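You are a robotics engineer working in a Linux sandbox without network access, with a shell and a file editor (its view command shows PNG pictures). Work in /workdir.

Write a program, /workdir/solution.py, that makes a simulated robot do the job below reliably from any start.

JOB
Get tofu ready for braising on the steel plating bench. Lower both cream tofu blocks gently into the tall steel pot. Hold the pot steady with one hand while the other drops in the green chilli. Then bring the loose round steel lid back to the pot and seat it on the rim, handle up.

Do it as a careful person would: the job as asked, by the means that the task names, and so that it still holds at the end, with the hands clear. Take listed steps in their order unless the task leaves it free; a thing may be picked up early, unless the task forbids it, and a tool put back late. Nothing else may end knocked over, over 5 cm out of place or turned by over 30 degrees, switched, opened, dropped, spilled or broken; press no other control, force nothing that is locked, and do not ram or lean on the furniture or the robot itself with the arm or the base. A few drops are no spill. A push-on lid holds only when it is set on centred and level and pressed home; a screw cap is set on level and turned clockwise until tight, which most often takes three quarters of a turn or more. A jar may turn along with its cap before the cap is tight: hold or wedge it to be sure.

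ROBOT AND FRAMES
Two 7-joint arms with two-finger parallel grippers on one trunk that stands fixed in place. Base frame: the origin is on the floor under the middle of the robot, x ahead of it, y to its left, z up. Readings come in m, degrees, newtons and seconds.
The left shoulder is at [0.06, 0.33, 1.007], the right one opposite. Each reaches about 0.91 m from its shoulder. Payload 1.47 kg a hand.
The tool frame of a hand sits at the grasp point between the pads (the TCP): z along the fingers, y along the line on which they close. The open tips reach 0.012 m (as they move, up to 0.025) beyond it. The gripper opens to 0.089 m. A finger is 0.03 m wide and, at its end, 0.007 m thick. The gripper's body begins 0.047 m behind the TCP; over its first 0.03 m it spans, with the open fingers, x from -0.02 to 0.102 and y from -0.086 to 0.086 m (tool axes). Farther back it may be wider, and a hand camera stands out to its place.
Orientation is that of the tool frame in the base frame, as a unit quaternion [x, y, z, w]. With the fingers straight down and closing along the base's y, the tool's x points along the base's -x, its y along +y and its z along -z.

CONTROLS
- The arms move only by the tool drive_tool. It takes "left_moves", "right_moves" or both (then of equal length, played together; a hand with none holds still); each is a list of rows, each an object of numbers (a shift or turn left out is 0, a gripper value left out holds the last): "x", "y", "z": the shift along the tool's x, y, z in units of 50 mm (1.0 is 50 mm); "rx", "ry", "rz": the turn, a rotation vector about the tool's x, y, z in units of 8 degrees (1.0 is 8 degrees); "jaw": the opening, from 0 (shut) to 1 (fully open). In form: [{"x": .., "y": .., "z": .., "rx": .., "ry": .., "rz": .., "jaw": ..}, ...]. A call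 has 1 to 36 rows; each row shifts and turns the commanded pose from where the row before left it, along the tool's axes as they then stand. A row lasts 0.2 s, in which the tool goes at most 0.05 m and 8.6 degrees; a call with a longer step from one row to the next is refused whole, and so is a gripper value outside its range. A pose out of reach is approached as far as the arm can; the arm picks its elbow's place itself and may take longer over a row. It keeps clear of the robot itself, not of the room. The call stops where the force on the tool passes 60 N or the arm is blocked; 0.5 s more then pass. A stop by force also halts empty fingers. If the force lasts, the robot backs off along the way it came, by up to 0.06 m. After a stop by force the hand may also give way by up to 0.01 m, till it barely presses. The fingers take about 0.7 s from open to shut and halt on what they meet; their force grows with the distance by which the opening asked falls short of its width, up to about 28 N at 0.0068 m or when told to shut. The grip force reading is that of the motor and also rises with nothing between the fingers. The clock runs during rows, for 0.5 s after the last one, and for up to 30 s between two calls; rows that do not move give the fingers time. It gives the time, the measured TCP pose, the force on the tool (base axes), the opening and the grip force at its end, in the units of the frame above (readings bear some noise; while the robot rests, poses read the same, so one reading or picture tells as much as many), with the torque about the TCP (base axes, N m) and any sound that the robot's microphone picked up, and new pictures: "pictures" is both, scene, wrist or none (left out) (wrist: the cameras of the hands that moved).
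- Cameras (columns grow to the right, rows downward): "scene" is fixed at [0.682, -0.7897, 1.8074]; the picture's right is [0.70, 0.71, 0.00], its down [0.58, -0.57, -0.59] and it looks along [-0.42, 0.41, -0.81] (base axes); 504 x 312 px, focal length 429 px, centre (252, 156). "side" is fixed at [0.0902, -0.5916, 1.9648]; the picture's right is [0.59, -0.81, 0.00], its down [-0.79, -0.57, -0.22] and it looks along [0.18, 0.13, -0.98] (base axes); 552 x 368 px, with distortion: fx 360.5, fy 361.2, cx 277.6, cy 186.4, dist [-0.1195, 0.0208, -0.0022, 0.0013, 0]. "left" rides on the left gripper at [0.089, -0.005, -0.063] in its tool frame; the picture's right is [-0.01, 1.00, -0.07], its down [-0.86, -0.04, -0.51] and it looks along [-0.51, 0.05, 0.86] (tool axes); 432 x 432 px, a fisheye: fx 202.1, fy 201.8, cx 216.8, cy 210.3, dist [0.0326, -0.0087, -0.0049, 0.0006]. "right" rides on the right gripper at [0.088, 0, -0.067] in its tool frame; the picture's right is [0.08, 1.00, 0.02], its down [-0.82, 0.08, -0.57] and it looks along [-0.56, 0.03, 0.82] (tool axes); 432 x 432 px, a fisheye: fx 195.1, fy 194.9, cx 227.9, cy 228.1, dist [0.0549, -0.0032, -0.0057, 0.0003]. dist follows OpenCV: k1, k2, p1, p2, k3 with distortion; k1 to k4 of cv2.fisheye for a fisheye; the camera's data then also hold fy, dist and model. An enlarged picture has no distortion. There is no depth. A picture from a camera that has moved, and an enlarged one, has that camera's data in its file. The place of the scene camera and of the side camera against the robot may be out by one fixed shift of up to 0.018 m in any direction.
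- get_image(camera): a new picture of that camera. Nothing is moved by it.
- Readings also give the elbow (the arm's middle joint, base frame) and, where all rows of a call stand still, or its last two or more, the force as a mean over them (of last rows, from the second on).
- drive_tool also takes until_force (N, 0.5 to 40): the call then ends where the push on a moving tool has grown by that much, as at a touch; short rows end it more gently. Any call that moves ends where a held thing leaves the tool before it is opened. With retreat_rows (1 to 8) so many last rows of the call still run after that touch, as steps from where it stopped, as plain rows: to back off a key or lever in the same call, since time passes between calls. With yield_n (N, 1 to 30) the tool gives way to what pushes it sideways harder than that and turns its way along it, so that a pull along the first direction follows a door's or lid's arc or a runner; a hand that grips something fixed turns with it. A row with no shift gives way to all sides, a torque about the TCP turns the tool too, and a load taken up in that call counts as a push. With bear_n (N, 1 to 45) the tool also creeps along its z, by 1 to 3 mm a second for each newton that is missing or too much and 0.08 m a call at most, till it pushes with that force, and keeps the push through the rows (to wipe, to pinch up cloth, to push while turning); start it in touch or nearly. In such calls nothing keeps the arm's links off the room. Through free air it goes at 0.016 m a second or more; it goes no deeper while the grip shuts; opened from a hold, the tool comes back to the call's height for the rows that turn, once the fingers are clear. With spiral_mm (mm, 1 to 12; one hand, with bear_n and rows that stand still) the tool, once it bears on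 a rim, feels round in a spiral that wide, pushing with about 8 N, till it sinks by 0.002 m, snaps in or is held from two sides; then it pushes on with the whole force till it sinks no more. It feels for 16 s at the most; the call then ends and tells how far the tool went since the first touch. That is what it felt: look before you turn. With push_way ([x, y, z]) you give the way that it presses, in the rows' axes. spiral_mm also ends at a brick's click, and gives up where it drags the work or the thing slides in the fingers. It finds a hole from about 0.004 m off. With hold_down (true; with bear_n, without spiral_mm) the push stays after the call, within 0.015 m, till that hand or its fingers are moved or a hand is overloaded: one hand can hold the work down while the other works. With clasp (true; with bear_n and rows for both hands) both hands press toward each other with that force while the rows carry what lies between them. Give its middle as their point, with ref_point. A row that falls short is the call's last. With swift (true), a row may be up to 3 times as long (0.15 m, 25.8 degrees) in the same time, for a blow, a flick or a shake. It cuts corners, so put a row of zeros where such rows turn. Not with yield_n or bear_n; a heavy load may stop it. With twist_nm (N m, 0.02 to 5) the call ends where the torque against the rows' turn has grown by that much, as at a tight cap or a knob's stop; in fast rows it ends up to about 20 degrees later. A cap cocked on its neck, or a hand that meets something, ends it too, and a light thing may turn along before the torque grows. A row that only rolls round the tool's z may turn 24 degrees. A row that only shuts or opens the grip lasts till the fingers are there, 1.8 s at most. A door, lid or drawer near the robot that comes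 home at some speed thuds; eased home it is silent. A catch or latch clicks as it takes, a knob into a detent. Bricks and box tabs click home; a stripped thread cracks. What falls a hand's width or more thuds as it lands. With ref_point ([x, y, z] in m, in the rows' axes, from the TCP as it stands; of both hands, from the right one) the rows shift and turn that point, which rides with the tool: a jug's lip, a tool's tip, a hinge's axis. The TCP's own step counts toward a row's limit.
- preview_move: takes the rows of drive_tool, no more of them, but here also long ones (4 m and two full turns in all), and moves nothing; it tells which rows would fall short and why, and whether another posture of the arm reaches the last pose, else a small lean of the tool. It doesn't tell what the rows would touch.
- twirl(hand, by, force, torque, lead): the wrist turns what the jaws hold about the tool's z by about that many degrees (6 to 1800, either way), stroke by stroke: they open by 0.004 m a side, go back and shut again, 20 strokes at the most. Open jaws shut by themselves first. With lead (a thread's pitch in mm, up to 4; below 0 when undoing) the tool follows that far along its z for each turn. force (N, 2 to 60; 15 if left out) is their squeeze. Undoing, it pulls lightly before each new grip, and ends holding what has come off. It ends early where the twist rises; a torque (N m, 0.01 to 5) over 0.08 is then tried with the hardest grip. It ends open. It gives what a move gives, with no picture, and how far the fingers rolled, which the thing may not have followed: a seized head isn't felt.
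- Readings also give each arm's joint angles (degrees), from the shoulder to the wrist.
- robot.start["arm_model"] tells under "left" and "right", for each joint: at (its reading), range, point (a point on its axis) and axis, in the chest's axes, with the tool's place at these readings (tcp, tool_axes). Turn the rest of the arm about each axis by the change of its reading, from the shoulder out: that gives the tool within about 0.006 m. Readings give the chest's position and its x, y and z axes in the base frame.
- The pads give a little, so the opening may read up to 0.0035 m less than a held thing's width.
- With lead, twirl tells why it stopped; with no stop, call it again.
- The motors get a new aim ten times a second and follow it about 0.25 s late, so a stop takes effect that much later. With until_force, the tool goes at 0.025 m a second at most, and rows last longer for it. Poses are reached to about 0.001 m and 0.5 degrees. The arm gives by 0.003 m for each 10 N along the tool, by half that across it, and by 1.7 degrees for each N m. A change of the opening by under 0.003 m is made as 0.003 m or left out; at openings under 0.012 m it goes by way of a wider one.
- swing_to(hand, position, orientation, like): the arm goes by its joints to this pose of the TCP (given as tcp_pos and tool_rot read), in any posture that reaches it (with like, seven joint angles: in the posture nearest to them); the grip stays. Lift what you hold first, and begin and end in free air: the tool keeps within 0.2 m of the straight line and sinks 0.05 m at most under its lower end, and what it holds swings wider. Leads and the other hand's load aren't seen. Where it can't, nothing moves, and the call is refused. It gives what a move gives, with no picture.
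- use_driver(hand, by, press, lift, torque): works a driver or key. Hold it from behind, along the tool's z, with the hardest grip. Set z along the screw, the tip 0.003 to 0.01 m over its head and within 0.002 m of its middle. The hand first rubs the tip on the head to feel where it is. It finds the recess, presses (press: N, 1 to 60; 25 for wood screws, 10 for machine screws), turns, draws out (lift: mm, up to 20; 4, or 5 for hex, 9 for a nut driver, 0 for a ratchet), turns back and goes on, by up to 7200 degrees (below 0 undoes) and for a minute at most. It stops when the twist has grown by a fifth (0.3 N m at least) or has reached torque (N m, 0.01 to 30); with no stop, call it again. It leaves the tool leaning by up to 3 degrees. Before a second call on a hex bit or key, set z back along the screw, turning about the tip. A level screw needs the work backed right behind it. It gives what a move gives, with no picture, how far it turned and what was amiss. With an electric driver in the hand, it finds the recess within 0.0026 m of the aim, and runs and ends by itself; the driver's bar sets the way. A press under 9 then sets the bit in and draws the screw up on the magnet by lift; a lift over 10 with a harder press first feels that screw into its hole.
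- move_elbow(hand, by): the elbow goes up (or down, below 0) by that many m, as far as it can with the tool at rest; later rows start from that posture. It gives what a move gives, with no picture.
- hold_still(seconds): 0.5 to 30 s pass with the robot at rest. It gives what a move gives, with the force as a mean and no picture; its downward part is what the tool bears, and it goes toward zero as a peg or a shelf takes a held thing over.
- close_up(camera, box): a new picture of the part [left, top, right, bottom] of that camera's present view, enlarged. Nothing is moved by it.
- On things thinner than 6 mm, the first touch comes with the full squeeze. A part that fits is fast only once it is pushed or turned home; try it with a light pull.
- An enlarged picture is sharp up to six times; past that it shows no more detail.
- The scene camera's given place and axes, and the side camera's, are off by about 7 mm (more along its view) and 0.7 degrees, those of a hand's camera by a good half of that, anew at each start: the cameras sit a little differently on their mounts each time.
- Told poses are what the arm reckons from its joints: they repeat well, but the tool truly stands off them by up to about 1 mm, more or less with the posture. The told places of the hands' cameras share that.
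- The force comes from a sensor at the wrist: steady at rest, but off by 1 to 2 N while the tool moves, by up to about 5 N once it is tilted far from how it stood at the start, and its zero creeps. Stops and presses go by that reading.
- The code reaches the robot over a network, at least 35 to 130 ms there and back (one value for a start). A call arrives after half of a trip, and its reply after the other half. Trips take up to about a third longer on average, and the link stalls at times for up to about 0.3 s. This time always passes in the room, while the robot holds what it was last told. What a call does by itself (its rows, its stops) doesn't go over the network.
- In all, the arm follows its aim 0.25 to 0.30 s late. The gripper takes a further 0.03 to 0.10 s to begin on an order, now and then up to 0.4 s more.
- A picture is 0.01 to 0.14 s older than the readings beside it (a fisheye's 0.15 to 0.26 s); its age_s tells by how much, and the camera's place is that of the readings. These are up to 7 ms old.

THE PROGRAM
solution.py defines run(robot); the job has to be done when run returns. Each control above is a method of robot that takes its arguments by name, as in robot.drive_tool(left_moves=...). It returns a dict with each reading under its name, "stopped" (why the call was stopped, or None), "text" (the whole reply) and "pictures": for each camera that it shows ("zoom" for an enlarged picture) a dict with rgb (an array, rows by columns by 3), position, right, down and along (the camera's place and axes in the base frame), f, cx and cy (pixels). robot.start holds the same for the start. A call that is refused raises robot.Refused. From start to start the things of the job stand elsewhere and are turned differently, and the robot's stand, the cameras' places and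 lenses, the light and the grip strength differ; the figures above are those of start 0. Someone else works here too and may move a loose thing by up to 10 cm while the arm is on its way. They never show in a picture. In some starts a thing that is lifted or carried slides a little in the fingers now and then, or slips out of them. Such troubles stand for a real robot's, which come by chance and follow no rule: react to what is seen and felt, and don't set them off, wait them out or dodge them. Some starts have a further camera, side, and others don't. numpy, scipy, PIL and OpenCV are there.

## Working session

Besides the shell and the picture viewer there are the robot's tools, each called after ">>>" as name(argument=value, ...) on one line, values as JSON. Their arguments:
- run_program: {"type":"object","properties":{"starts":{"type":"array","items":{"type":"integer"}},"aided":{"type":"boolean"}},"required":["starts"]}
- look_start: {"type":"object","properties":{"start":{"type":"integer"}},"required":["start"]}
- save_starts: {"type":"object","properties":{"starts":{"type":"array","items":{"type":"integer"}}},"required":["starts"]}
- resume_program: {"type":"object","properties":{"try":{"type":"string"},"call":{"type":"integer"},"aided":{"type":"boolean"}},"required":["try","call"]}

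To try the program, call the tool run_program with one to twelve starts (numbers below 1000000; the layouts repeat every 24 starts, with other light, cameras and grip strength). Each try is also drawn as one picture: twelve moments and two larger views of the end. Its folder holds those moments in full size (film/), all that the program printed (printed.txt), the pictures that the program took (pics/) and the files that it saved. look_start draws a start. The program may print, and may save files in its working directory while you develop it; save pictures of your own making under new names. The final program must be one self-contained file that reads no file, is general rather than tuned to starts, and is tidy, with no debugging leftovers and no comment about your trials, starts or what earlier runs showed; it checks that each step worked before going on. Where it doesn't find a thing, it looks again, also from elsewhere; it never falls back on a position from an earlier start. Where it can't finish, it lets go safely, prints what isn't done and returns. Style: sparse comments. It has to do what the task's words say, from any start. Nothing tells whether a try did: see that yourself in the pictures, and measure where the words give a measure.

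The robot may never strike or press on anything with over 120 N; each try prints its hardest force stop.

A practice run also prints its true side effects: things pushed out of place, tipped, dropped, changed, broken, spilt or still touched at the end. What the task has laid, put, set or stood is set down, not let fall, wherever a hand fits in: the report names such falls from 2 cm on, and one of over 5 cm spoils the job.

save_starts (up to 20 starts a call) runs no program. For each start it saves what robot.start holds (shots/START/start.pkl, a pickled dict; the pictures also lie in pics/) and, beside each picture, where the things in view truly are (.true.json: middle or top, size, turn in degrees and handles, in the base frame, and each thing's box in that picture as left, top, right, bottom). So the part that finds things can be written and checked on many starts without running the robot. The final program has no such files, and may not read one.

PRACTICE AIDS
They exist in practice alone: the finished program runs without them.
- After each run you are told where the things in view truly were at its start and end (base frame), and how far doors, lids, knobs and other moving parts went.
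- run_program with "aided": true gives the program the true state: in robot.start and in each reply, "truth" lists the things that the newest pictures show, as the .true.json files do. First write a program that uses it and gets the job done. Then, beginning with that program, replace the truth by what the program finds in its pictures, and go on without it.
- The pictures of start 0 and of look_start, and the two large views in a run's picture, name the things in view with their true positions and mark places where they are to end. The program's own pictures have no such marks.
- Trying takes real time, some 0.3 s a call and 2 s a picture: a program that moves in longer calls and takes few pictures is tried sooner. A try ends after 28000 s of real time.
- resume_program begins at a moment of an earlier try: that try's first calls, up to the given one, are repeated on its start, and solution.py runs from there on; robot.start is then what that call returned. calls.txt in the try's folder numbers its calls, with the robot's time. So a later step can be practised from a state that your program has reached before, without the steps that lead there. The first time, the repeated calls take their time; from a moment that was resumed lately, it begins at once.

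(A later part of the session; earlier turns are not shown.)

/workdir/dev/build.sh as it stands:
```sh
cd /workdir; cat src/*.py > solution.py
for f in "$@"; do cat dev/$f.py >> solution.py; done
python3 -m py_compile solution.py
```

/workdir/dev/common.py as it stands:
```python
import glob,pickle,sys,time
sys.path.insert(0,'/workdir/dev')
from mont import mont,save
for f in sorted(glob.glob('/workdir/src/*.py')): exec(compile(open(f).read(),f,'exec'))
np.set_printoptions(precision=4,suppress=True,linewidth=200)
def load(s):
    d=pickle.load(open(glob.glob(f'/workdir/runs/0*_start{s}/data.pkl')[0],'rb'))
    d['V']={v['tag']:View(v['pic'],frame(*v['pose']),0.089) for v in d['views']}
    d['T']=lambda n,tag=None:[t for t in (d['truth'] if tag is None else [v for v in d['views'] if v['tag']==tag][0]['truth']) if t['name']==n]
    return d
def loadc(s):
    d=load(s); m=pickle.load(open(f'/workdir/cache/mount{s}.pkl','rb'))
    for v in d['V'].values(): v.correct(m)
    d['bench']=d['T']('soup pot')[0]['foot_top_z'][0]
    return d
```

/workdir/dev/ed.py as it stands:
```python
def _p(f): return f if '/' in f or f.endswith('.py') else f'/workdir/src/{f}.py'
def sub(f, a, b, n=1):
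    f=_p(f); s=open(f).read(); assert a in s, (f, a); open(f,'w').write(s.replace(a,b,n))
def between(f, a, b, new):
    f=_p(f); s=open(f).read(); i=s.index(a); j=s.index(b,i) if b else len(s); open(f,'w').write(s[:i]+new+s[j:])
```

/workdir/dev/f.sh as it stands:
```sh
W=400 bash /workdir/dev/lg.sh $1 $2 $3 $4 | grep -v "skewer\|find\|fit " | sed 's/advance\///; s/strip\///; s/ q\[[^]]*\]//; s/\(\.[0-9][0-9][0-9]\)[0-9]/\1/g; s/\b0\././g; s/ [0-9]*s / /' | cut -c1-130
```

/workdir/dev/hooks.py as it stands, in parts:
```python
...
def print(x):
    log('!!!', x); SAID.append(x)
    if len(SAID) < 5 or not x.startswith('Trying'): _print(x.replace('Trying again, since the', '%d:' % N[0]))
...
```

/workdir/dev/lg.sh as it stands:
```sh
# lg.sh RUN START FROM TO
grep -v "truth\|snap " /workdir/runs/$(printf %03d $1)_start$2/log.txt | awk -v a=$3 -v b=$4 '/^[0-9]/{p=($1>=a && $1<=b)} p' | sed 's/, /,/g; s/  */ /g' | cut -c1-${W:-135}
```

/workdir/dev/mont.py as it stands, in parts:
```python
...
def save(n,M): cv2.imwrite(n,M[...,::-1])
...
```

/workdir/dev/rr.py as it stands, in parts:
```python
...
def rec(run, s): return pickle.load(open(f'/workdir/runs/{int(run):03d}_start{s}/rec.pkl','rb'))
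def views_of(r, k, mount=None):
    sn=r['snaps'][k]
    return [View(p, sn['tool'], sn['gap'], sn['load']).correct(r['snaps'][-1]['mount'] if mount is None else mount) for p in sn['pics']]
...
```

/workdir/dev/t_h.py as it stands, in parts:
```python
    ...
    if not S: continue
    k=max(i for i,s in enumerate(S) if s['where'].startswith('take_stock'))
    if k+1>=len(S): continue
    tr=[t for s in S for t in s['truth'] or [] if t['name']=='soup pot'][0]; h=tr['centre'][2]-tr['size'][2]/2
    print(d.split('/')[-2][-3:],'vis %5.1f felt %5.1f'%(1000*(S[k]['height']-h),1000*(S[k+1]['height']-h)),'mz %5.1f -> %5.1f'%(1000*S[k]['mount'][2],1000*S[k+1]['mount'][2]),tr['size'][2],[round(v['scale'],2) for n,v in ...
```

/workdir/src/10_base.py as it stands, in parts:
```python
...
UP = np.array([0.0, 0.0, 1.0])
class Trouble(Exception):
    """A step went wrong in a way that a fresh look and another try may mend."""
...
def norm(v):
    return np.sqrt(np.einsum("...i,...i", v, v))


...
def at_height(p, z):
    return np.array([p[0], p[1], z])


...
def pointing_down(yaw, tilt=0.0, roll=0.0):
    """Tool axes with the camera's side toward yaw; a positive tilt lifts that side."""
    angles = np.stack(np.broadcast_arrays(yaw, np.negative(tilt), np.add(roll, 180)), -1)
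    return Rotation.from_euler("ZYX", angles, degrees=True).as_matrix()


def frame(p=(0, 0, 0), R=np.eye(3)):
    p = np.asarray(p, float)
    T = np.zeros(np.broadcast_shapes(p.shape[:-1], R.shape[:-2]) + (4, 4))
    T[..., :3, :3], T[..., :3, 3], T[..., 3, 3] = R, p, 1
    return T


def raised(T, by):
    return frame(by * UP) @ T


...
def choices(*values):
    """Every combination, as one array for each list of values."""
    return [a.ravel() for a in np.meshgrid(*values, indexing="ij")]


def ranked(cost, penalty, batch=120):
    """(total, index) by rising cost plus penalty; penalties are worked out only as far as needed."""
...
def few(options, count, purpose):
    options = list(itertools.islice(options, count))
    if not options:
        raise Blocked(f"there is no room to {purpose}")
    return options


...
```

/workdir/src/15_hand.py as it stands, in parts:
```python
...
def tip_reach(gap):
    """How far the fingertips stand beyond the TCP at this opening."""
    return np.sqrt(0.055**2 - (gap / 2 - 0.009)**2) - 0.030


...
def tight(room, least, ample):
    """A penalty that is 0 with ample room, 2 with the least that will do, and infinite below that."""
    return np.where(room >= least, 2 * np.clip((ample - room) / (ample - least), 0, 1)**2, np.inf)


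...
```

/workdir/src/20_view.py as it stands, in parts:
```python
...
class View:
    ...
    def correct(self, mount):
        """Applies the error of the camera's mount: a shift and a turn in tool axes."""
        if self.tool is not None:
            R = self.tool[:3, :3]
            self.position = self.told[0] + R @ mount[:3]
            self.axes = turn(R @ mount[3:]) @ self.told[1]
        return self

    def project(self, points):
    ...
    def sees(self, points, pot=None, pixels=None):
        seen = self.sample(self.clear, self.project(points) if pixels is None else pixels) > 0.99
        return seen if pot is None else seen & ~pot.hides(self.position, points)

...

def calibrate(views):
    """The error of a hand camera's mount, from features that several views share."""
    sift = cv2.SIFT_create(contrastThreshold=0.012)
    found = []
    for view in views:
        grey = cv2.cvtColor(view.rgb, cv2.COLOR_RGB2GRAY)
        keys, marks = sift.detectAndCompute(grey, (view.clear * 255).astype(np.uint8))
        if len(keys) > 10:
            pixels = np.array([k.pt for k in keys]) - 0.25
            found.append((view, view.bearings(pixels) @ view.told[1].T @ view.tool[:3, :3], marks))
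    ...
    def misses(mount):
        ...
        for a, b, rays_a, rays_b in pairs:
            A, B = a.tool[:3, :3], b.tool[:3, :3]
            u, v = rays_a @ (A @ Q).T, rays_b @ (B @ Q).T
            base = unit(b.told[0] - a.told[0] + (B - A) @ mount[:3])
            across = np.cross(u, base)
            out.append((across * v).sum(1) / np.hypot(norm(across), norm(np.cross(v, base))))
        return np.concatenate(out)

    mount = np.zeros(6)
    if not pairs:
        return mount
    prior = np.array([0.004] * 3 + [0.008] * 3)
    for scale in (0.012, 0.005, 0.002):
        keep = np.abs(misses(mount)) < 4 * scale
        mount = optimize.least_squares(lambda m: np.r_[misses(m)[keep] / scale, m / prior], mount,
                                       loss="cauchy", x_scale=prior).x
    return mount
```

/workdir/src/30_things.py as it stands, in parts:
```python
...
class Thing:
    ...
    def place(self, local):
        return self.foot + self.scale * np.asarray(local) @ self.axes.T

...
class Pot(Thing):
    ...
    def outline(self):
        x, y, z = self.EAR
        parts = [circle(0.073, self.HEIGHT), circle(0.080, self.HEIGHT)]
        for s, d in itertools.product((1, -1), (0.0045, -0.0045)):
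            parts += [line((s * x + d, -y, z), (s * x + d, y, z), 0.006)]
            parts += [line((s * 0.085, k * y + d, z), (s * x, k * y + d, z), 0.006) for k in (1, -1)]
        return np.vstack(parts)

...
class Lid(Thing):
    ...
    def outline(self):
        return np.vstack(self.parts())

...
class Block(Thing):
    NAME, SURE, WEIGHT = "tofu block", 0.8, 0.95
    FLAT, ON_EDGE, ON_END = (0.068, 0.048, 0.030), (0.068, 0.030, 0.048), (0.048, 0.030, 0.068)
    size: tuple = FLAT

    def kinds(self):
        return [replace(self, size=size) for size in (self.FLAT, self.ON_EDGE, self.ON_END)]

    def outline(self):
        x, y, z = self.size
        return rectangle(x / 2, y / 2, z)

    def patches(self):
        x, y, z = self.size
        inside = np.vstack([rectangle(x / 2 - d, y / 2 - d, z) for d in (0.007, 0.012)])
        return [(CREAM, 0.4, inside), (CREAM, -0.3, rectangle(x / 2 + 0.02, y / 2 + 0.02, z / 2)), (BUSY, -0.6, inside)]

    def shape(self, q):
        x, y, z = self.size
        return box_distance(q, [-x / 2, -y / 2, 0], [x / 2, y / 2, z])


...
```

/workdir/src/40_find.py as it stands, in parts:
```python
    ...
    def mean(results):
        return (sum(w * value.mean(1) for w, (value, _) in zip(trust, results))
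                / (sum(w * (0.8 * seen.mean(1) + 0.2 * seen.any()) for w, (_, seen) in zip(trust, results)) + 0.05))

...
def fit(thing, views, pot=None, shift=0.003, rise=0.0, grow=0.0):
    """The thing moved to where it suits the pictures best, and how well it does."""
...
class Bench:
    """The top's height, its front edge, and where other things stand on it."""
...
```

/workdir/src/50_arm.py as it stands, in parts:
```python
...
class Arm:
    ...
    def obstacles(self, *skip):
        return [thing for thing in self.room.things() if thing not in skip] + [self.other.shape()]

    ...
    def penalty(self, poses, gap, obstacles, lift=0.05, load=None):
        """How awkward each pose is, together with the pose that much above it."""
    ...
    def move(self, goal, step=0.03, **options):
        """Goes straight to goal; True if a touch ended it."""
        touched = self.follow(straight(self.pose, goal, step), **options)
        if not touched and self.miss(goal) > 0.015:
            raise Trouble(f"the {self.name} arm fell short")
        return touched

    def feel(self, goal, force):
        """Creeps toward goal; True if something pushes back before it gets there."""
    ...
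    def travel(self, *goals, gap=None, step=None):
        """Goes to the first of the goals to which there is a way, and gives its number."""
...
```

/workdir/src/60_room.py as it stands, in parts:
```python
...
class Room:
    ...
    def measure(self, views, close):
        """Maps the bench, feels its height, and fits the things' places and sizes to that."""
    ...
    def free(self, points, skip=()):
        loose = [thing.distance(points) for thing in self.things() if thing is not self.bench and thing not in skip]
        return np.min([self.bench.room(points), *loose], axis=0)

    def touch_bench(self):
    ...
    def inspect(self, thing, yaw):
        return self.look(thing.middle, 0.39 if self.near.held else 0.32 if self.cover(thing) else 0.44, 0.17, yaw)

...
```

```bash
cd /workdir/dev; cat > e_.py <<'E'
from ed import *
sub('20_view','''def calibrate(views):
    """The error of a hand camera's mount, from features that several views share."""''','''def calibrate(views, depth=None):
    """The error of a hand camera's mount, from features that several views share. depth fixes its part along the tool."""''')
between('20_view','''    mount = np.zeros(6)
    if not pairs:''',None,'''    known, error = np.array([0, 0, depth or 0, 0, 0, 0]), np.zeros(6)
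    spread = np.array([0.004, 0.004, 0.004 * (depth is None), 0.008, 0.008, 0.008])
    for scale in (0.012, 0.005, 0.002) if pairs else ():
        keep = np.abs(misses(known + spread * error)) < 4 * scale
        error = optimize.least_squares(lambda e: np.r_[misses(known + spread * e)[keep] / scale, e], error, loss="cauchy").x
    return known + spread * error

''')
E
python3 e_.py; bash build.sh; cat > t_h2.py <<'E'
from rr import *
import sys
for a in sys.argv[1:]:
    run,s=a.split(':'); r=rec(run,s); S=r['snaps']
    k=max(i for i,s_ in enumerate(S) if s_['where'].startswith('take_stock'))
    k0=max(i for i,s_ in enumerate(S) if s_['where']=='sweep')-4
    tr=[t for s_ in S for t in s_['truth'] or [] if t['name']=='soup pot'][0]; h=tr['centre'][2]-.09
    felt=S[k+1]['height'] if abs(S[k+1]['height']-h)<.003 else h+.0004
    views=[v for i in [*range(k0,k0+8),k-1,k] for v in views_of(r,i)]
    old=S[k+1]['mount']; new=calibrate(views,S[k]['mount'][2]+S[k]['height']-felt)
    E=[[],[]]
    for i in range(k+1,len(S)):
        if not (S[i]['where'].endswith('pick') or S[i]['where'].endswith('look')): continue
        for n,v in S[i]['things']:
            if n not in('Block','Lid','Pot'): continue
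            t=getattr(common,n)(**v); z=views_of(r,i)[1]
            if t.foot[2]>h+.05 or norm(z.project(t.middle)-z.c)>1e9 or z.sees(t.place(t.outline()[:,:3]),None).mean()<.9: continue
            T=[x for x in S[i]['truth'] if x['name']=={'Block':'tofu block','Lid':'pot lid','Pot':'soup pot'}[n] and norm((x['centre']-t.foot)[:2])<.012]
            if not T: continue
            t=replace(t,foot=at_height(t.foot,felt),scale=1.)
            for e,m in zip(E,(old,new)):
                f,sc=fit(t,[z.correct(m)]); e.append(1000*norm((f.foot-T[0]['centre'])[:2]))
    print(s,(old*[1e3,1e3,1e3,57,57,57]).round(1),(new*[1e3,1e3,1e3,57,57,57]).round(1),len(E[0]),'med',np.median(E,1).round(2),'p85',np.percentile(E,85,axis=1).round(1),flush=True)
E
python3 t_h2.py 120:273 118:238 120:266 120:265 120:270 120:272 > /tmp/a.txt 2>&1 & python3 t_h2.py 120:277 120:264 120:269 120:275 118:247 118:260 > /tmp/b.txt 2>&1; wait; cat /tmp/a.txt /tmp/b.txt
```

```text
273 [ 0.5 -2.7  7.8  0.  -0.2 -0.3] [ 3.  -2.3 -3.   0.1 -0.2 -0.3] 70 med [3.86 0.94] p85 [7.3 1.4]
238 [-2.7  0.2  3.1  0.  -0.1  0.1] [-1.   0.  -5.4 -0.  -0.1  0.1] 38 med [2.1  1.87] p85 [3.6 2.8]
266 [-2.5  4.3  0.6 -0.1  0.5  0.4] [-2.6  4.3  0.8 -0.1  0.5  0.4] 19 med [0.54 0.57] p85 [1.8 1.8]
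265 [ 3.1  2.5  1.  -0.1  0.1 -0.5] [ 4.2  3.  -3.  -0.   0.2 -0.4] 57 med [2.76 2.79] p85 [8.5 9. ]
270 [11.9  1.3 -7.7 -0.  -0.2 -0.2] [ 13.4   1.6 -13.5  -0.   -0.2  -0.1] 22 med [2.1  2.22] p85 [3.4 2.9]
272 [1.1 1.  4.3 0.4 0.2 0. ] [ 2.4  1.1 -0.5  0.4  0.1  0.1] 27 med [1.3  1.52] p85 [2.4 2.2]
277 [ 5.7 -2.  -4.   0.4  0.2 -0.6] [ 6.5 -2.  -7.4  0.4  0.2 -0.5] 21 med [1.   1.37] p85 [1.9 2. ]
264 [-2.8  2.8  4.5  0.2 -0.3  0.2] [-2.4  2.7  3.1  0.2 -0.3  0.2] 25 med [1.23 1.29] p85 [2.3 2.1]
269 [  5.9  -0.  -10.1  -0.3  -0.5  -0.2] [  6.    0.  -10.5  -0.3  -0.5  -0.2] 19 med [0.71 0.77] p85 [1.4 1.6]
275 [-1.6 -0.1  0.2  0.4 -0.2 -0.1] [-1.  -0.2 -1.2  0.4 -0.2 -0.1] 22 med [0.87 0.9 ] p85 [1.4 2.1]
247 [-2.4  0.7  3.7  0.1  0.   0.1] [-2.   0.7  1.7  0.1  0.   0.1] 20 med [0.88 1.1 ] p85 [1.6 1.5]
260 [ 0.4  1.1  0.5 -0.3  0.3  0.1] [ 0.6  1.1 -0.1 -0.3  0.3  0.1] 21 med [1.41 1.29] p85 [1.8 2. ]
```

```bash
cd /workdir/dev; cat > e_.py <<'E'
from ed import *
between('60_room','    def touch_bench(self):','    def inspect(','''    def touch_bench(self):
        """The bench's height by a touch that agrees with the pictures or with a touch elsewhere."""
        arm, touches = self.near, []
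        centre = (self.pot.foot + self.blocks[0].foot + self.blocks[1].foot) / 3
        spots = self.spots(centre, 0.35, 0.04)
        k, yaw = choices(np.arange(len(spots)), np.arange(0, 360, 30))
        poses = frame(spots[k] + tip_reach(0.02) * UP, pointing_down(yaw))
        cost = 4 * norm(spots[k] - centre) + tight(self.free(spots[k]), 0.04, 0.07)
        for _ in range(4):
            found = ranked(cost, lambda some: arm.penalty(poses[some], 0.02, arm.obstacles()))
            pose = poses[few(found, 1, "touch the bench")[0][1]]
            arm.travel(raised(pose, 0.045), gap=0.02)
            touched = arm.feel(raised(pose, -0.025), 4)
            height = arm.pose[2, 3] - tip_reach(0.02)
            arm.move(raised(pose, 0.05))
            if touched and (abs(height - self.height) < 0.007 or any(abs(height - other) < 0.0025 for other in touches)):
                return height
            touches.append(height)
            cost += 3 * (norm(poses[:, :3, 3] - pose[:3, 3]) < 0.07)
        raise Trouble("the bench's top can't be felt")

''')
between('60_room','    def measure(self','        for thing in (self.pot, self.lid, *small):','''    def measure(self, views, close):
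        """Maps the bench, feels its height, and fits the camera's mount and the things' places and sizes to that."""
        views = views + [view for pair in close.values() for view in pair]
        small = [thing for thing in (self.chilli, self.tongs, *self.blocks) if thing]
        self.bench = Bench(views, self.pot, self.lid, small)
        error = self.height - self.touch_bench()
        self.height = self.bench.height = self.height - error
        self.mount = calibrate(views, self.mount[2] + error if abs(error) > 0.006 else None)
        views = [view.correct(self.mount) for view in views]
''')
E
python3 e_.py; bash build.sh; cd ..; n=$(grep -m1 "strip" runs/120_start265/log.txt | cut -d' ' -f1); bash dev/f.sh 120 265 $n $((n+150)) | cut -c1-105
```

```text
463 pick/travel r[.705,-.259,.902] F[.6,-.1,.1] g21.8/.1 
467 pick/move r[.704,-.260,.875] F[.6,-.4,.1] g21.8/.1 
468 pick/feel/move r[.704,-.259,.842] F[.4,-.7,.4] g21.8/.0 
469 pick/jaw r[.704,-.259,.842] F[.3,-.4,.3] g4.1/25.8 
470 lift/move r[.704,-.259,.887] F[.6,-.5,-2.2] g4.1/25.8 
471 travel r[.666,-.206,.978] F[.4,-.5,-1.5] g4.1/25.8 
 weight right 1.6
473 move r[.665,-.205,.942] F[.5,.0,-1.3] g4.1/25.6 
474 travel l[.676,-.112,1.039] F[.1,.0,-.1] g54.8/.1 
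 weight left .1
476 feel/move l[.706,-.153,1.006] F[.1,-.2,-.4] g54.8/.0 
477 jaw l[.706,-.152,1.005] F[.7,.5,-.1] g18.1/28.0 
478 shed/jaw r[.665,-.205,.942] F[.6,-.4,.4] g10.0/.1 
 weight right -.5
480 shed/push_off/move r[.655,-.233,.971] F[.7,-.2,.6] g10.0/.0 
481 shed/push_off/move r[.633,-.266,.916] F[.3,-.2,.7] g10.0/.0 
482 shed/push_off r[.647,-.241,.897] F[.8,1.4,-.7] g14.8/.0 the force on the tool passed its limit at 67 
483 shed/wipe/move l[.735,-.112,1.052] F[-.2,-.3,-5.6] g18.1/27.5 
 weight left 3.9
 weight left 4.0
 weight left 4.1
487 regrip/jaw r[.647,-.245,.899] F[.4,-1.3,1.6] g35.9/.0 
488 regrip/feel/move r[.694,-.165,.990] F[.3,-.2,.7] g35.9/.1 
489 regrip/jaw r[.694,-.165,.990] F[1.8,-1.0,.6] g4.1/26.0 
490 withdraw/jaw l[.734,-.111,1.053] F[-.1,-.2,.1] g55.1/.1 
491 withdraw/move l[.706,-.072,1.086] F[.3,-.1,.1] g55.1/.0 
492 withdraw/park/travel l[.329,.328,1.247] F[.5,-.1,.0] g55.1/.2 
493 lift/move r[.694,-.166,1.035] F[.5,-.2,-1.9] g4.1/25.6 
494 set_down/travel r[.704,-.259,.882] F[.7,-.2,-2.0] g4.1/25.8 
495 set_down/feel/move r[.704,-.258,.842] F[.5,-.2,-1.7] g4.1/25.5 TOUCH
496 set_down/feel/move r[.704,-.258,.842] F[.4,-.2,-1.7] g4.1/26.0 TOUCH
497 set_down/feel/move r[.704,-.259,.841] F[.6,-.2,-1.8] g4.1/25.8 TOUCH
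498 set_down/feel/move r[.704,-.259,.841] F[.3,-.4,-1.5] g4.1/25.5 TOUCH
499 set_down/feel/move r[.704,-.259,.841] F[.1,-.3,-1.4] g4.1/25.8 TOUCH
500 set_down/let_go/jaw r[.704,-.259,.841] F[.7,-.2,.3] g21.8/.0 
501 set_down/let_go/move r[.703,-.259,.901] F[.6,-.2,.3] g21.8/.0 
502 locate/inspect/look/travel r[.562,-.259,1.046] F[.7,.0,.5] g21.8/.0 
506 pick/travel r[.677,-.257,.901] F[.7,-.3,.2] g21.8/.1 
510 pick/move r[.677,-.258,.876] F[.6,-.1,.2] g21.8/.0 
511 pick/feel/move r[.678,-.258,.842] F[.7,-.3,.2] g21.8/.1 
512 pick/jaw r[.678,-.258,.843] F[1.2,.8,.1] g4.1/25.7 
513 lift/move r[.677,-.259,.883] F[-2.4,.1,-8.5] g4.1/25.6 
514 travel r[.499,-.263,.925] F[6.4,-.7,-4.8] g4.1/26.2 
!!! Trying again,since the right arm found no way.
515 recovering/clear_hands/set_down/travel r[.673,-.258,.877] F[1.9,-.3,.5] g4.1/25.7 
 SOUND heard: thud
516 locate/inspect/look/travel r[.672,-.258,1.078] F[.7,-.3,.4] g0.0/23.0 the held thing left the tool
!!! Trying again,since the right hand lost what it held.
517 locate/inspect/look/travel r[.542,-.246,1.046] F[.8,.0,.3] g0.0/22.5 
521 locate/inspect/look/travel r[.585,-.317,1.046] F[.7,.2,.2] g0.0/23.0 
525 locate/inspect/look/travel r[.568,-.202,1.047] F[.9,-.3,.2] g0.0/23.0 
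529 locate/inspect/look/travel r[.568,-.201,1.046] F[.9,-.3,.4] g0.0/22.7 
533 locate/seek/inspect/look/travel r[.462,-.109,1.046] F[.9,-.2,.5] g0.0/22.1 
537 locate/seek/inspect/look/travel r[.378,-.303,1.046] F[.7,-.1,.2] g0.0/22.4 
541 locate/seek/inspect/look/travel r[.590,-.220,1.047] F[.5,-.1,.6] g0.0/22.2 
545 locate/seek/leads/look/travel r[.427,-.069,1.144] F[.9,-.3,.3] g0.0/23.3 
549 locate/seek/inspect/look/travel r[.648,-.336,1.046] F[.6,.2,.5] g0.0/22.4 
553 locate/seek/leads/look/travel r[.483,-.482,1.145] F[.7,.3,.0] g0.0/23.3 
557 locate/seek/inspect/look/travel r[.375,-.182,1.046] F[.7,.0,.6] g0.0/22.6 
561 locate/seek/leads/look/travel r[.472,-.238,1.146] F[.6,.0,.4] g0.0/22.7 
565 locate/seek/leads/look/travel r[.289,.077,1.145] F[.7,-.3,.5] g0.0/23.2 
569 locate/seek/leads/look/unwind/swing r[.379,-.594,1.171] F[.7,-.3,.2] g0.0/22.7 
570 locate/seek/leads/look/travel r[.378,-.596,1.147] F[.7,-.1,.4] g0.0/22.2 
574 locate/seek/leads/look/travel r[.167,.071,1.147] F[.5,-.2,.5] g0.0/22.4 
578 locate/seek/leads/look/travel r[.368,-.730,1.153] F[.8,.1,.8] g0.0/22.7 
579 locate/seek/leads/look/travel r[.248,-.812,1.152] F[.7,.1,.7] g0.0/22.4 
583 locate/seek/inspect/look/travel r[.477,-.643,1.046] F[.6,-.2,.8] g0.0/22.5 
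587 locate/seek/inspect/look/travel r[.136,-.541,1.047] F[.6,.0,.4] g0.0/22.7 
591 pick/travel r[.734,-.276,.903] F[.8,.1,.4] g21.8/.1 
595 pick/move r[.734,-.274,.879] F[1.0,-.3,.8] g21.8/.1 
596 pick/feel/move r[.732,-.272,.843] F[.8,-.1,.5] g21.8/.0 
597 pick/jaw r[.732,-.272,.843] F[1.1,.1,.6] g4.1/25.3 
598 lift/move r[.732,-.273,.891] F[.9,-.4,1.1] g0.0/2.5 
!!! Trying again,since the right hand is empty.
599 recovering/clear_hands/let_go/jaw r[.733,-.272,.888] F[.7,-.2,.6] g4.1/.0 
600 recovering/clear_hands/let_go/move r[.732,-.272,1.039] F[1.2,.0,.2] g4.1/.2 
601 locate/inspect/look/travel r[.589,-.262,1.046] F[.9,-.2,.7] g4.1/.1 
605 pick/travel r[.738,-.273,.905] F[1.0,.3,.3] g21.8/.0 
609 pick/move r[.738,-.274,.879] F[.7,.0,.4] g21.8/.0 
610 pick/feel/move r[.738,-.274,.843] F[.6,.0,.5] g21.8/.1 
611 pick/jaw r[.738,-.274,.843] F[1.1,.9,.3] g4.1/25.4 
612 lift/move r[.738,-.275,.888] F[.5,.6,-3.0] g4.1/25.8 
613 travel r[.508,-.244,.942] F[1.2,5.9,19.9] g4.1/25.4 
```

```bash
cd /workdir; cat src/72_tongs.py
```

```text
# ---------------------------------------------------------------- a block that is caught on the tongs

def skewer(tongs, block):
    """Of the arm that lies deepest in the block: how deep, its side, and where along it the block begins and ends."""
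    x = np.arange(0.05, Tongs.LENGTH + 0.001, 0.002)
    depths = {side: -block.distance(tongs.place(Tongs.arm(x, side))) for side in (1, -1)}
    side = max(depths, key=lambda s: depths[s].max())
    deepest = depths[side].max()
    return deepest, side, *x[depths[side] > min(deepest, 0) - 0.002][[0, -1]]


def tongs_grips(room, side, entry):
    x, tilt = choices(np.arange(0.095, min(entry - 0.02, 0.2), 0.006), [0, 10, 20, 30, 40])
    R = pointing_down(azimuth(Tongs.arm(0, side) - Tongs.arm(1, side)), tilt)
    poses = fingertips(Tongs.arm(x, side) * [1, 1, 0] + np.outer(low_tips(tilt), UP), R, 0.004)
    return grips(room.near, room.tongs, poses, 10 * np.abs(x - 0.155) + np.abs(tilt - 10) / 40, 0.004, (0.018, 0.010))


def nudge_tongs(room, block):
    """Swings the tongs' tips a little away from a block that only touches them."""
    tongs, arm = room.tongs, room.near
    _, side, entry, _ = skewer(tongs, block)
    away = np.sign(Tongs.arm(entry, side)[1] - tongs.local(block.foot)[1])
    grip, = few(tongs_grips(room, side, entry), 1, "take the tongs")
    swung = tongs.pose @ frame(R=turn(away * 0.12 * UP)) @ inv(tongs.pose) @ grip.pose
    pick(room, tongs, grip)
    arm.move(raised(swung, 0.002), 0.004)
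    let_go(arm, grip.opening)


def hinge_grips():
    """Poses in the tongs' frame that clamp both arms from the side, just ahead of the hinge."""
    way, up = choices([-90, -75, -60, -45, 45, 60, 75, 90], [1, -1])
    z, y = heading(way), np.outer(up, UP)
    return fingertips([0.05, 0, Tongs.MIDDLE] + 0.02 * z, np.stack([np.cross(y, z), y, z], -1), 0.018)


def astride(side, x, z, tilt=0):
    """Poses in the tongs' frame with the fingers on both sides of an arm, their tips at these lengths and heights."""
    R = pointing_down(azimuth(Tongs.arm(0, side) - Tongs.arm(1, side)), tilt)
    return fingertips(xyz(x, Tongs.arm(x, side)[..., 1], z), R, 0.01)


def stroke(side, start, middle):
    """Stations of the fingers: two to get ready, five of the push and two beyond.

    A block on the paddle is pushed off the tip. One farther up would catch on the paddle, and is pushed down instead.
    """
    if middle:
        depths = np.r_[0.045, np.linspace(0.045, -0.018, 6), -0.025, -0.032]
        return astride(side, np.r_[start, [middle] * 8], depths, np.r_[[0] * 7, 4, 8])
    return astride(side, np.r_[start, np.linspace(start, 0.29, 6), 0.311, 0.331], -0.01, 10)


def above_bench(room, poses):
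    lowest = carried(poses, hand_points(0.01)[:60])[..., 2].min(-1)
    return raised(poses, np.maximum(room.height + 0.004 - lowest, 0)[:, None])


def work_poses(room, block, side, middle):
    """Poses of the tongs, tips down over the bench with room for the block to land, and what each costs."""
    tongs, on_shaft = room.tongs, middle is not None
    pitches = np.radians([36, 42, 48, 54, 60] if on_shaft else [22, 16])
    room_below = (Tongs.LENGTH - (middle or 0) - 0.016) * np.sin(pitches) - 0.018 * np.cos(pitches)
    pitch_costs = pitches + 400 * np.clip(0.032 - room_below, 0, None) if on_shaft else np.array([0, 0.5])
    pitched = frame(R=turn(np.outer(pitches, [0, 1, 0])))
    pitched = pitched @ frame(-Tongs.arm(Tongs.LENGTH, side) * [1, 1, 0])
    lowest = carried(pitched, tongs.local(block.body()))[..., 2].min(1)
    pitched[:, 2, 3] += 0.002 if on_shaft else np.maximum(0.010, 0.003 - lowest)
    spots = room.spots(block.foot, 0.35, 0.03, [block, tongs])
    k, yaw, pitch = choices(np.arange(len(spots)), tongs.yaw + np.arange(-120, 121, 15), np.arange(len(pitches)))
    stands = frame(spots[k], turn(np.outer(np.radians(yaw), UP)))
    poses = stands @ pitched[pitch]
    below = carried(pitched[0], tongs.local(block.foot)[None]) * [1, 1, 0]
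    places = below - xyz([0.01, 0.05, 0.12, 0.12], [0, 0, 0.06, -0.06], 0) if on_shaft else xyz([0.07, 0.10, 0.15], 0, 0)
    places = carried(stands, places)
    landing = room.free(places[:, :2], [block]).min(1)
    passing = room.chilli.distance(carried(stands, xyz([0, -0.04, -0.08], 0, 0))).min(1)
    inside = [(points @ room.bench.inward).min(1) - room.bench.edge for points in (places, carried(poses, xyz([0.12], 0, 0)))]
    stretch = norm(poses[:, :3, 3] - room.far.chain.shoulder)
    risk = tight(landing, 0.04, 0.09) + tight(passing, 0.04, 0.075) + 80 * np.maximum(np.subtract(0.05, inside), 0).sum(0)
    effort = tight(0.9 - stretch, 0, 0.25) + norm(spots[k] - block.foot) + ((yaw - tongs.yaw) / 120)**2
    return poses, risk + effort + pitch_costs[pitch]


def plan_strip(room, block, grip):
    """Where both hands can work on the tongs: the cost, the near hand's pose there and its stroke, and the far hand's pose."""
    near, far, tongs = room.near, room.far, room.tongs
    _, side, entry, end = skewer(tongs, block)
    hold = inv(tongs.pose) @ grip.pose
    middle = np.clip(min(end, Tongs.PADDLE) - (end - entry) / 2, 0.185, 0.21) if entry < Tongs.SHAFT else None
    way = stroke(side, carried(hold, tip_reach(0.004) * UP[None])[0, 0] - 0.002, middle)
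    load = tongs.local(np.vstack([tongs.body(), block.body()]))
    clamps = hinge_grips()
    apart = np.min([ArmShape(pose, 0.02, []).distance(carried(clamps, hand_points(gap))).min(1)
                    for pose, gap in [(hold, 0.04), (way[0], 0.02), (way[-1], 0.02)]], axis=0)
    clamps, crowding = clamps[apart > 0.002], tight(apart[apart > 0.002], 0.002, 0.02)
    poses, cost = work_poses(room, block, side, middle)
    fixed = [thing for thing in room.things() if thing not in (block, tongs)]
    drawn = frame(Tongs.arm(middle or Tongs.LENGTH, side) - Tongs.arm(Tongs.LENGTH, side))

    def clamp_costs(stands, obstacles):
        options = (stands[:, None] @ clamps).reshape(-1, 4, 4)
        reach = norm(options[:, :3, 3] - 0.247 * options[:, :3, 2] - far.chain.shoulder)
        costs = in_turn(lambda i: np.where(reach[i] < 0.7, 0, np.inf),
                        lambda i: far.penalty(options[i], 0.04, obstacles, 0.02))(np.arange(len(options)))
        return costs.reshape(len(stands), -1) + crowding

    found = ranked(cost, in_turn(lambda some: near.penalty(above_bench(room, poses[some] @ way[-1]), 0.03, fixed) / 2,
                                 lambda some: near.penalty(poses[some] @ way[1], 0.03, fixed, 0) / 2,
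                                 lambda some: near.penalty(poses[some] @ hold, 0.03, fixed, load=carried(inv(hold), load)),
                                 lambda some: clamp_costs(poses[some], fixed).min(1, initial=np.inf)), 60)
    plan = (np.inf,)
    for total, best in itertools.islice(found, 50):
        if total + 1 > plan[0]:
            break
        start, path = poses[best] @ hold, above_bench(room, poses[best] @ way)
        shapes = [near.shape(pose, 0.02) for pose in (start, path[0], path[-1])]
        costs = clamp_costs(poses[best] @ np.stack([np.eye(4), drawn]), fixed + shapes).max(0)
        total, clamp = total + costs.min(), poses[best] @ clamps[costs.argmin()]
        if total < plan[0] and far.route(far.pose, far.joints, clamp @ frame(-0.06 * UP), 0.055, obstacles=fixed + shapes[:1]) is None:
            total += 1.5
        if total < plan[0]:
            plan = total, start, path, clamp
    return plan if np.isfinite(plan[0]) else None


def push_off(arm, path):
    """Pushes the block off the arm; False if it holds fast.

    The stroke is brisk, since tofu stretches under a slow push. Short jerks follow if a corner still clings.
    """
    def push():
        return (rest - arm.read("ft_force")) @ along

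    along = unit((path[-1] - path[1])[:3, 3])
    rest = arm.read("ft_force")
    with contextlib.suppress(Trouble):
        arm.move(path[0], 0.015)
        arm.move(path[1], 0.015)
        rest = arm.read("ft_force")
        for stations in [2, 3, 4, 5, 6], [6], [5, 7], [7], [6, 8], [8], [6, 8], [8]:
            with contextlib.suppress(Dropped):
                arm.follow(path[stations])
            if push() < 2:
                return True
            if push() > 42:
                break
    for pose in straight(arm.pose, path[1], 0.008):
        if push() > 1:
            with contextlib.suppress(Trouble):
                arm.move(pose)
    return False


def wipe(room, pose, side):
    """Draws what is left of the tongs' arm through the fingers, which sheds a block that has only slid down."""
    x = carried(inv(pose) @ room.near.pose, tip_reach(0.01) * UP[None])[0, 0]
    ends = carried(pose, Tongs.arm(np.array([x, max(x, Tongs.LENGTH - 0.01)]), side))
    with contextlib.suppress(Trouble):
        room.far.move(frame(ends[0] - ends[1]) @ room.far.pose, 0.015)


def push_back(room, pose, side, start):
    """Slides a block from the paddle up onto the shaft, by feeding the tongs' arm between the fingers."""
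    near, far, clamp = room.near, room.far, room.far.pose
    over, stop = pose @ astride(side, Tongs.PADDLE + 0.013, np.array([0.05, -0.003]))
    back = pose[:3, :3] @ (Tongs.arm(0, side) - Tongs.arm(1, side))
    near.move(start, 0.015, gap=0.016)
    far.move(frame(0.075 * back) @ clamp, 0.015)
    near.follow([over, stop])
    far.feel(clamp, 5)
    far.move(frame(0.008 * back) @ far.pose)
    with contextlib.suppress(Dropped):
        near.move(over, 0.015)
    near.move(start, 0.015, gap=0.010)
    far.move(clamp, 0.015)


def regrip(arm, hold):
    """Takes the tongs' arm again at hold, coming along it or else from above."""
    for attempt in range(3):
        with contextlib.suppress(Trouble):
            arm.jaw(0.05 if attempt else 0.036)
            if attempt:
                arm.follow([arm.pose @ frame(-0.06 * UP), hold @ frame(-0.05 * UP)])
                arm.jaw(0.036)
            if not arm.feel(hold @ frame(0.008 * attempt * UP), 4) or arm.miss(hold) < 0.01:
                arm.jaw(0.0)
                if arm.grips_something():
                    return True
    return False


def best_strip(room, block):
    _, side, entry, _ = skewer(room.tongs, block)
    plans = [(grip, plan_strip(room, block, grip)) for grip in itertools.islice(tongs_grips(room, side, entry), 3)]
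    return min(((grip.cost + plan[0], grip, *plan[1:]) for grip, plan in plans if plan), key=lambda plan: plan[0], default=None)


def resting_poses(room, block, hold):
    """Poses of the hand that lay the tongs down as near their own place as the block allows, the best first."""
    tongs, arm = room.tongs, room.near
    x, y, yaw = choices(*[np.arange(-0.12, 0.121, 0.015)] * 2, np.arange(-40, 41, 8))
    poses = room.homes[tongs] @ frame(xyz(x, y, 0), turn(np.outer(np.radians(yaw), UP)))
    body = tongs.local(tongs.body())
    points = carried(poses, body)
    away, free = norm(points - carried(room.homes[tongs], body)).mean(1), room.free(points, [block]).min(1)
    cost = 60 * away + tight(block.distance(points).min(1), 0.012, 0.035)
    cost[free < min(0.004, free[away.argmin()])] = np.inf
    found = ranked(cost, lambda some: arm.penalty(poses[some] @ hold, 0.014, arm.obstacles()) / 4)
    return [poses[k] @ hold for _, k in itertools.islice(found, 4)]


def shed(room, block, pose, path, burden):
    """Works a block off the clamped tongs; False if it stays on. burden is what both hands bear with it."""
    near, far = room.near, room.far
    _, side, entry, end = skewer(room.tongs, block)
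    clamped, slide = inv(far.pose) @ pose, max(end - Tongs.PADDLE, 0)
    near.leave()
    block.foot = at_height(path[6, :3, 3] + 0.06 * unit((path[-1] - path[1])[:3, 3]), room.height)
    near.jaw(0.010)
    if entry >= Tongs.SHAFT:
        return push_off(near, path)
    burden -= near.weight()
    if slide > 0.012:
        push_back(room, pose, side, path[0])
        entry -= slide
    push_off(near, path)
    wipe(room, pose, side)
    for corner in entry + 0.005, entry - 0.02:
        if abs(far.weight() - burden) < Block.WEIGHT / 2:
            push_off(near, far.pose @ clamped @ stroke(side, 0.26, corner))
    return far.weight() < burden - Block.WEIGHT / 2


def strip(room, block, grip, hold, path, clamp):
    """Frees a block from the tongs' arm while the other hand holds the hinge, and puts the tongs back."""
    near, far, tongs = room.near, room.far, room.tongs
    in_tongs = inv(tongs.pose) @ grip.pose
    back = replace(grip, pose=room.homes[tongs] @ in_tongs)

    pick(room, tongs, grip)
    alone = near.held, near.load
    near.take(tongs, block)
    laden = near.held, near.load
    lift(near)
    near.travel(raised(hold, 0.035), step=0.015)
    burden = near.weight()
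    near.move(hold, 0.006)
    near.check_grip()
    far.travel(clamp @ frame(-0.06 * UP), gap=0.055)
    burden += far.weight()
    far.feel(clamp, 5)
    far.jaw(0.0)
    if not far.grips_something():
        raise Trouble("the fingers missed the tongs' hinge")
    between = inv(far.pose) @ hold
    freed = False
    with contextlib.suppress(Trouble):
        freed = shed(room, block, hold @ inv(in_tongs), path, burden)
    if not regrip(near, far.pose @ between):
        far.feel(raised(clamp, -0.05), 6)
        raise Trouble("the fingers missed the tongs")
    (near.held, near.load), near.origin = alone if freed else laden, back
    far.withdraw(0.055)
    lift(near)
    places = []
    if freed:
        near.travel(raised(back.pose, 0.075))
        with contextlib.suppress(Blocked):
            room.spot(block, room.look(block.foot, 0.36, 0.2, arm=far)[1:], 0.16)
        far.park()
        places = resting_poses(room, block, in_tongs)
    set_down(near, places + [back.pose], back.opening, 3)


def carry_tongs(room, target):
    options = heapq.merge(*[tongs_grips(room, side, Tongs.LENGTH) for side in (1, -1)], key=lambda grip: grip.cost)
    grip, = few(options, 1, "take the tongs")
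    there = target @ inv(room.tongs.pose) @ grip.pose
    pick(room, room.tongs, grip)
    lift(room.near)
    set_down(room.near, [there], grip.opening, 3)
```

```bash
cd /workdir; grep -E "^[0-9]" runs/120_start265/log.txt | awk '$1<470{print $3}' | cut -d/ -f1-2 | uniq -c | awk '{printf "%s:%s ", $2,$1}' | sed 's/advance\///g' | cut -c1-1500; echo; awk '/^[0-9]/{p=($1>=455 && $1<=512)} p' runs/120_start265/log.txt | grep "truth\|skewer\|snap\|find\|fit" | cut -c1-250; sed -n '478,484p' runs/120_start265/calls.txt; ls runs/120_start265/film
```

```text
park/swing:1 sweep/swing:5 take_stock/seek:64 take_stock/locate:2 sweep/swing:5 take_stock/seek:47 take_stock/locate:1 measure/touch_bench:8 locate:1 rearrange:11 locate:1 lower:11 landed_in_pot/locate:1 locate:1 strip:4 

   truth [('block', [0.435, -0.5, 0.852], 0.887), ('pot', [0.403, -0.518, 0.902], 144.0), ('block', [0.629, -0.252, 0.827], 0.843), ('chilli', [0.536, -0.165, 0.822], -124.0), ('lid', [0.159, -0.637, 0.832], 115.0), ('tongs', [0.705, -0.294, 0.827], 
   snap 100 advance/locate/inspect/look
   find tofu block [ 0.6301 -0.2516  0.8122] y137 h30 =0.69 | [ 0.5364 -0.1308  0.8122] y46 h68 =0.64 | [ 0.7099 -0.2738  0.8122] y7 h48 =0.56
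   fit chilli [ 0.5375 -0.1646  0.8122] y-125 =1.83 d [0.  2.1 0. ] s0.944
   fit tongs [ 0.8422 -0.2623  0.8122] y187 =1.59 d [-1.5  1.7  0. ] s1.000
   find tongs [ 0.8411 -0.2627  0.8122] y187 =1.67 | [ 0.8645 -0.3192  0.8122] y219 =0.53
   skewer [ 0.015 -1.     0.17   0.236]
   skewer [ 0.015 -1.     0.17   0.236]
   skewer [ 0.015 -1.     0.17   0.236]
   skewer [ 0.015 -1.     0.17   0.236]
   skewer [ 0.015 -1.     0.17   0.236]
   truth [('block', [0.435, -0.5, 0.852], 0.887), ('pot', [0.403, -0.518, 0.902], 144.0), ('block', [0.629, -0.252, 0.827], 0.843), ('chilli', [0.536, -0.165, 0.822], -124.0), ('lid', [0.159, -0.637, 0.832], 115.0), ('tongs', [0.705, -0.294, 0.827], 
   snap 101 advance/strip/pick
   fit tongs [ 0.8425 -0.2621  0.8122] y187 =1.29 d [1.4 0.6 0. ] s1.000
   skewer [ 0.015 -1.     0.17   0.236]
   truth [('block', [0.435, -0.5, 0.852], 0.887), ('pot', [0.403, -0.518, 0.902], 144.0), ('block', [0.61, -0.252, 0.828], 0.866), ('chilli', [0.536, -0.165, 0.822], -124.0), ('lid', [0.159, -0.637, 0.832], 115.0), ('tongs', [0.707, -0.291, 0.831], -
   snap 102 advance/locate/inspect/look
   find tofu block [ 0.617  -0.2552  0.8122] y94 h48 =0.74 | [ 0.5383 -0.1292  0.8122] y45 h68 =0.59 | [ 0.7045 -0.2741  0.8122] y1 h48 =0.54
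   fit chilli [ 0.5385 -0.165   0.8122] y-125 =1.81 d [1.1 1.7 0. ] s0.944
   fit tongs [ 0.845  -0.2617  0.8122] y-173 =1.56 d [4.3 0.4 0. ] s1.000
   find tongs [ 0.8452 -0.2621  0.8122] y187 =1.63
   skewer [ 0.015 -1.     0.21   0.242]
   skewer [ 0.015 -1.     0.21   0.242]
   skewer [ 0.015 -1.     0.21   0.242]
   skewer [ 0.015 -1.     0.21   0.242]
   skewer [ 0.015 -1.     0.21   0.242]
   truth [('block', [0.435, -0.5, 0.852], 0.887), ('pot', [0.403, -0.518, 0.902], 144.0), ('block', [0.61, -0.252, 0.828], 0.866), ('chilli', [0.536, -0.165, 0.822], -124.0), ('lid', [0.159, -0.637, 0.832], 115.0), ('tongs', [0.707, -0.291, 0.831], -
   snap 103 advance/strip/pick
   fit tongs [ 0.8441 -0.2609  0.8122] y-174 =1.33 d [-1.1  1.3  0. ] s1.000
478 899.5 s drive_tool
479 901.1 s hold_still
480 902.5 s drive_tool
481 904.1 s drive_tool
482 905.9 s drive_tool
483 907.6 s drive_tool
484 909.2 s hold_still
00_0s.png
01_75s.png
02_138s.png
03_197s.png
04_289s.png
05_409s.png
06_652s.png
07_892s.png
08_1099s.png
09_1289s.png
10_1589s.png
11_1773s.png
```

```bash
cd /workdir/dev; cat sn.py; cat > t_v.py <<'E'
from rr import *
r=rec(120,265); S=r['snaps']
ims=[cv2.resize(S[k]['pics'][1]['rgb'],(430,430)) for k in (100,101,102,103,104,105)]
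from PIL import Image
Image.fromarray(np.vstack([np.hstack(ims[:3]),np.hstack(ims[3:])])).save('/workdir/v/a.png')
E
python3 t_v.py; cd ..; grep -v truth runs/120_start265/log.txt | awk '/touch_bench/{exit} {print}' | grep "find\|mount\|fit" | awk '{print $1,$2}' | uniq -c | tr '\n' ' ' | sed 's/  */ /g'; echo;  grep -v truth runs/120_start265/log.txt | grep "find\|mount" | head -24 | sed 's/  */ /g' | cut -c1-150
```

```text
# sn.py PATTERN zoomidx size cols RUN:START ...
from rr import *
ims=[];labs=[]
for a in sys.argv[5:]:
    r=rec(*a.split(':'))
    for k,s in enumerate(r['snaps']):
        if any((p.isdigit() and int(p)==k) or (not p.isdigit() and p in s['where']) for p in sys.argv[1].split(',')):
            ims.append(cv2.resize(s['pics'][int(sys.argv[2])]['rgb'],(int(sys.argv[3]),)*2,interpolation=cv2.INTER_AREA)); labs.append('%s %d'%(a,k))
save('/workdir/v/a.png',mont(ims,int(sys.argv[4]),labs))
 1 mount [ 1 find tongs 44 find tofu 2 find chilli 4 find lid 1 find pot 1 fit lid 2 fit tofu 1 find tofu 2 fit tofu 1 mount [ 1 find tongs 33 find tofu 2 find chilli 4 find lid 1 find pot 1 fit lid 1 fit tofu 1 find tofu 2 fit tofu 1 fit chilli 1 fit lid 4 fit pot 1 mount [ 
 mount [ 2.63 3.1 1.84 -0.05 0.17 -0.42]
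 find tongs [ 0.8412 -0.2636 0.8073] y187 =1.29 | [0.9716 0.0724 0.8073] y355 =0.73
 find tofu block [-0.0832 -0.784 0.8073] y41 h68 =0.62 | [ 0.5065 -0.1381 0.8073] y44 h48 =0.54 | [-0.0274 -0.928 0.8073] y48 h48 =0.52
 find tofu block [-0.1056 -0.8121 0.8073] y134 h48 =0.28 | [-0.0877 -0.7603 0.8073] y134 h30 =0.26
 find tofu block [ 0.515 -0.1536 0.8073] y43 h30 =0.11
 find tofu block [ 0.0097 -0.9639 0.8073] y159 h68 =0.21 | [-0.0388 -0.9384 0.8073] y134 h30 =0.15
 find tofu block [ 0.4445 -0.2022 0.8073] y45 h48 =0.62 | [ 0.3433 -0.1977 0.8073] y136 h68 =0.56 | [ 0.7897 -0.3119 0.8073] y7 h48 =0.52
 find tofu block 
 find tofu block [ 0.3041 -0.2226 0.8073] y127 h68 =0.33
 find tofu block [ 0.2089 -0.8691 0.8073] y79 h68 =0.57 | [ 0.5585 -0.9051 0.8073] y129 h68 =0.52 | [ 0.5614 -0.6169 0.8073] y44 h48 =0.50
 find tofu block [ 0.1881 -0.882 0.8073] y41 h30 =0.59
 find tofu block [ 0.5327 -0.9354 0.8073] y-3 h68 =0.39
 find tofu block [ 0.601 -0.3221 0.8073] y140 h68 =0.69 | [ 0.5341 -0.3487 0.8073] y134 h30 =0.60 | [ 0.6419 -0.6066 0.8073] y133 h48 =0.52
 find tofu block [ 0.5686 -0.3051 0.8073] y125 h30 =0.23
 find tofu block [ 0.5352 -0.3456 0.8073] y134 h30 =0.77
 find tofu block [ 0.5356 -0.3463 0.8073] y134 h30 =0.84 | [ 0.631 -0.2536 0.8073] y137 h30 =0.79 | [ 0.4287 -0.191 0.8073] y45 h48 =0.58
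 find tofu block [ 0.6298 -0.2535 0.8073] y138 h30 =0.49
 find tofu block [-0.0103 -0.947 0.8073] y36 h48 =0.79 | [-0.0066 -0.6463 0.8073] y44 h48 =0.64 | [-0.0616 -0.9887 0.8073] y41 h48 =0.62
 find tofu block [-0.0436 -0.6439 0.8073] y44 h48 =0.43 | [-0.0294 -0.6832 0.8073] y43 h30 =0.08
 find tofu block [ 0.6164 -0.2418 0.8073] y137 h30 =0.53 | [ 0.4223 -0.1483 0.8073] y44 h48 =0.49 | [ 0.5865 -0.2088 0.8073] y47 h68 =0.47
 find tofu block [ 0.3859 -0.1761 0.8073] y138 h30 =0.33 | [ 0.4312 -0.1476 0.8073] y40 h68 =0.24
 find tofu block [-0.1107 -0.9921 0.8073] y43 h48 =0.70 | [-0.0591 -0.6755 0.8073] y45 h48 =0.69 | [-0.2764 -0.9884 0.8073] y40 h30 =0.64
 find tofu block [-0.1223 -1.0288 0.8073] y41 h68 =0.62
 find tofu block [-0.0538 -0.649 0.8073] y43 h48 =0.41 | [-0.0761 -0.6704 0.8073] y43 h68 =0.38
```

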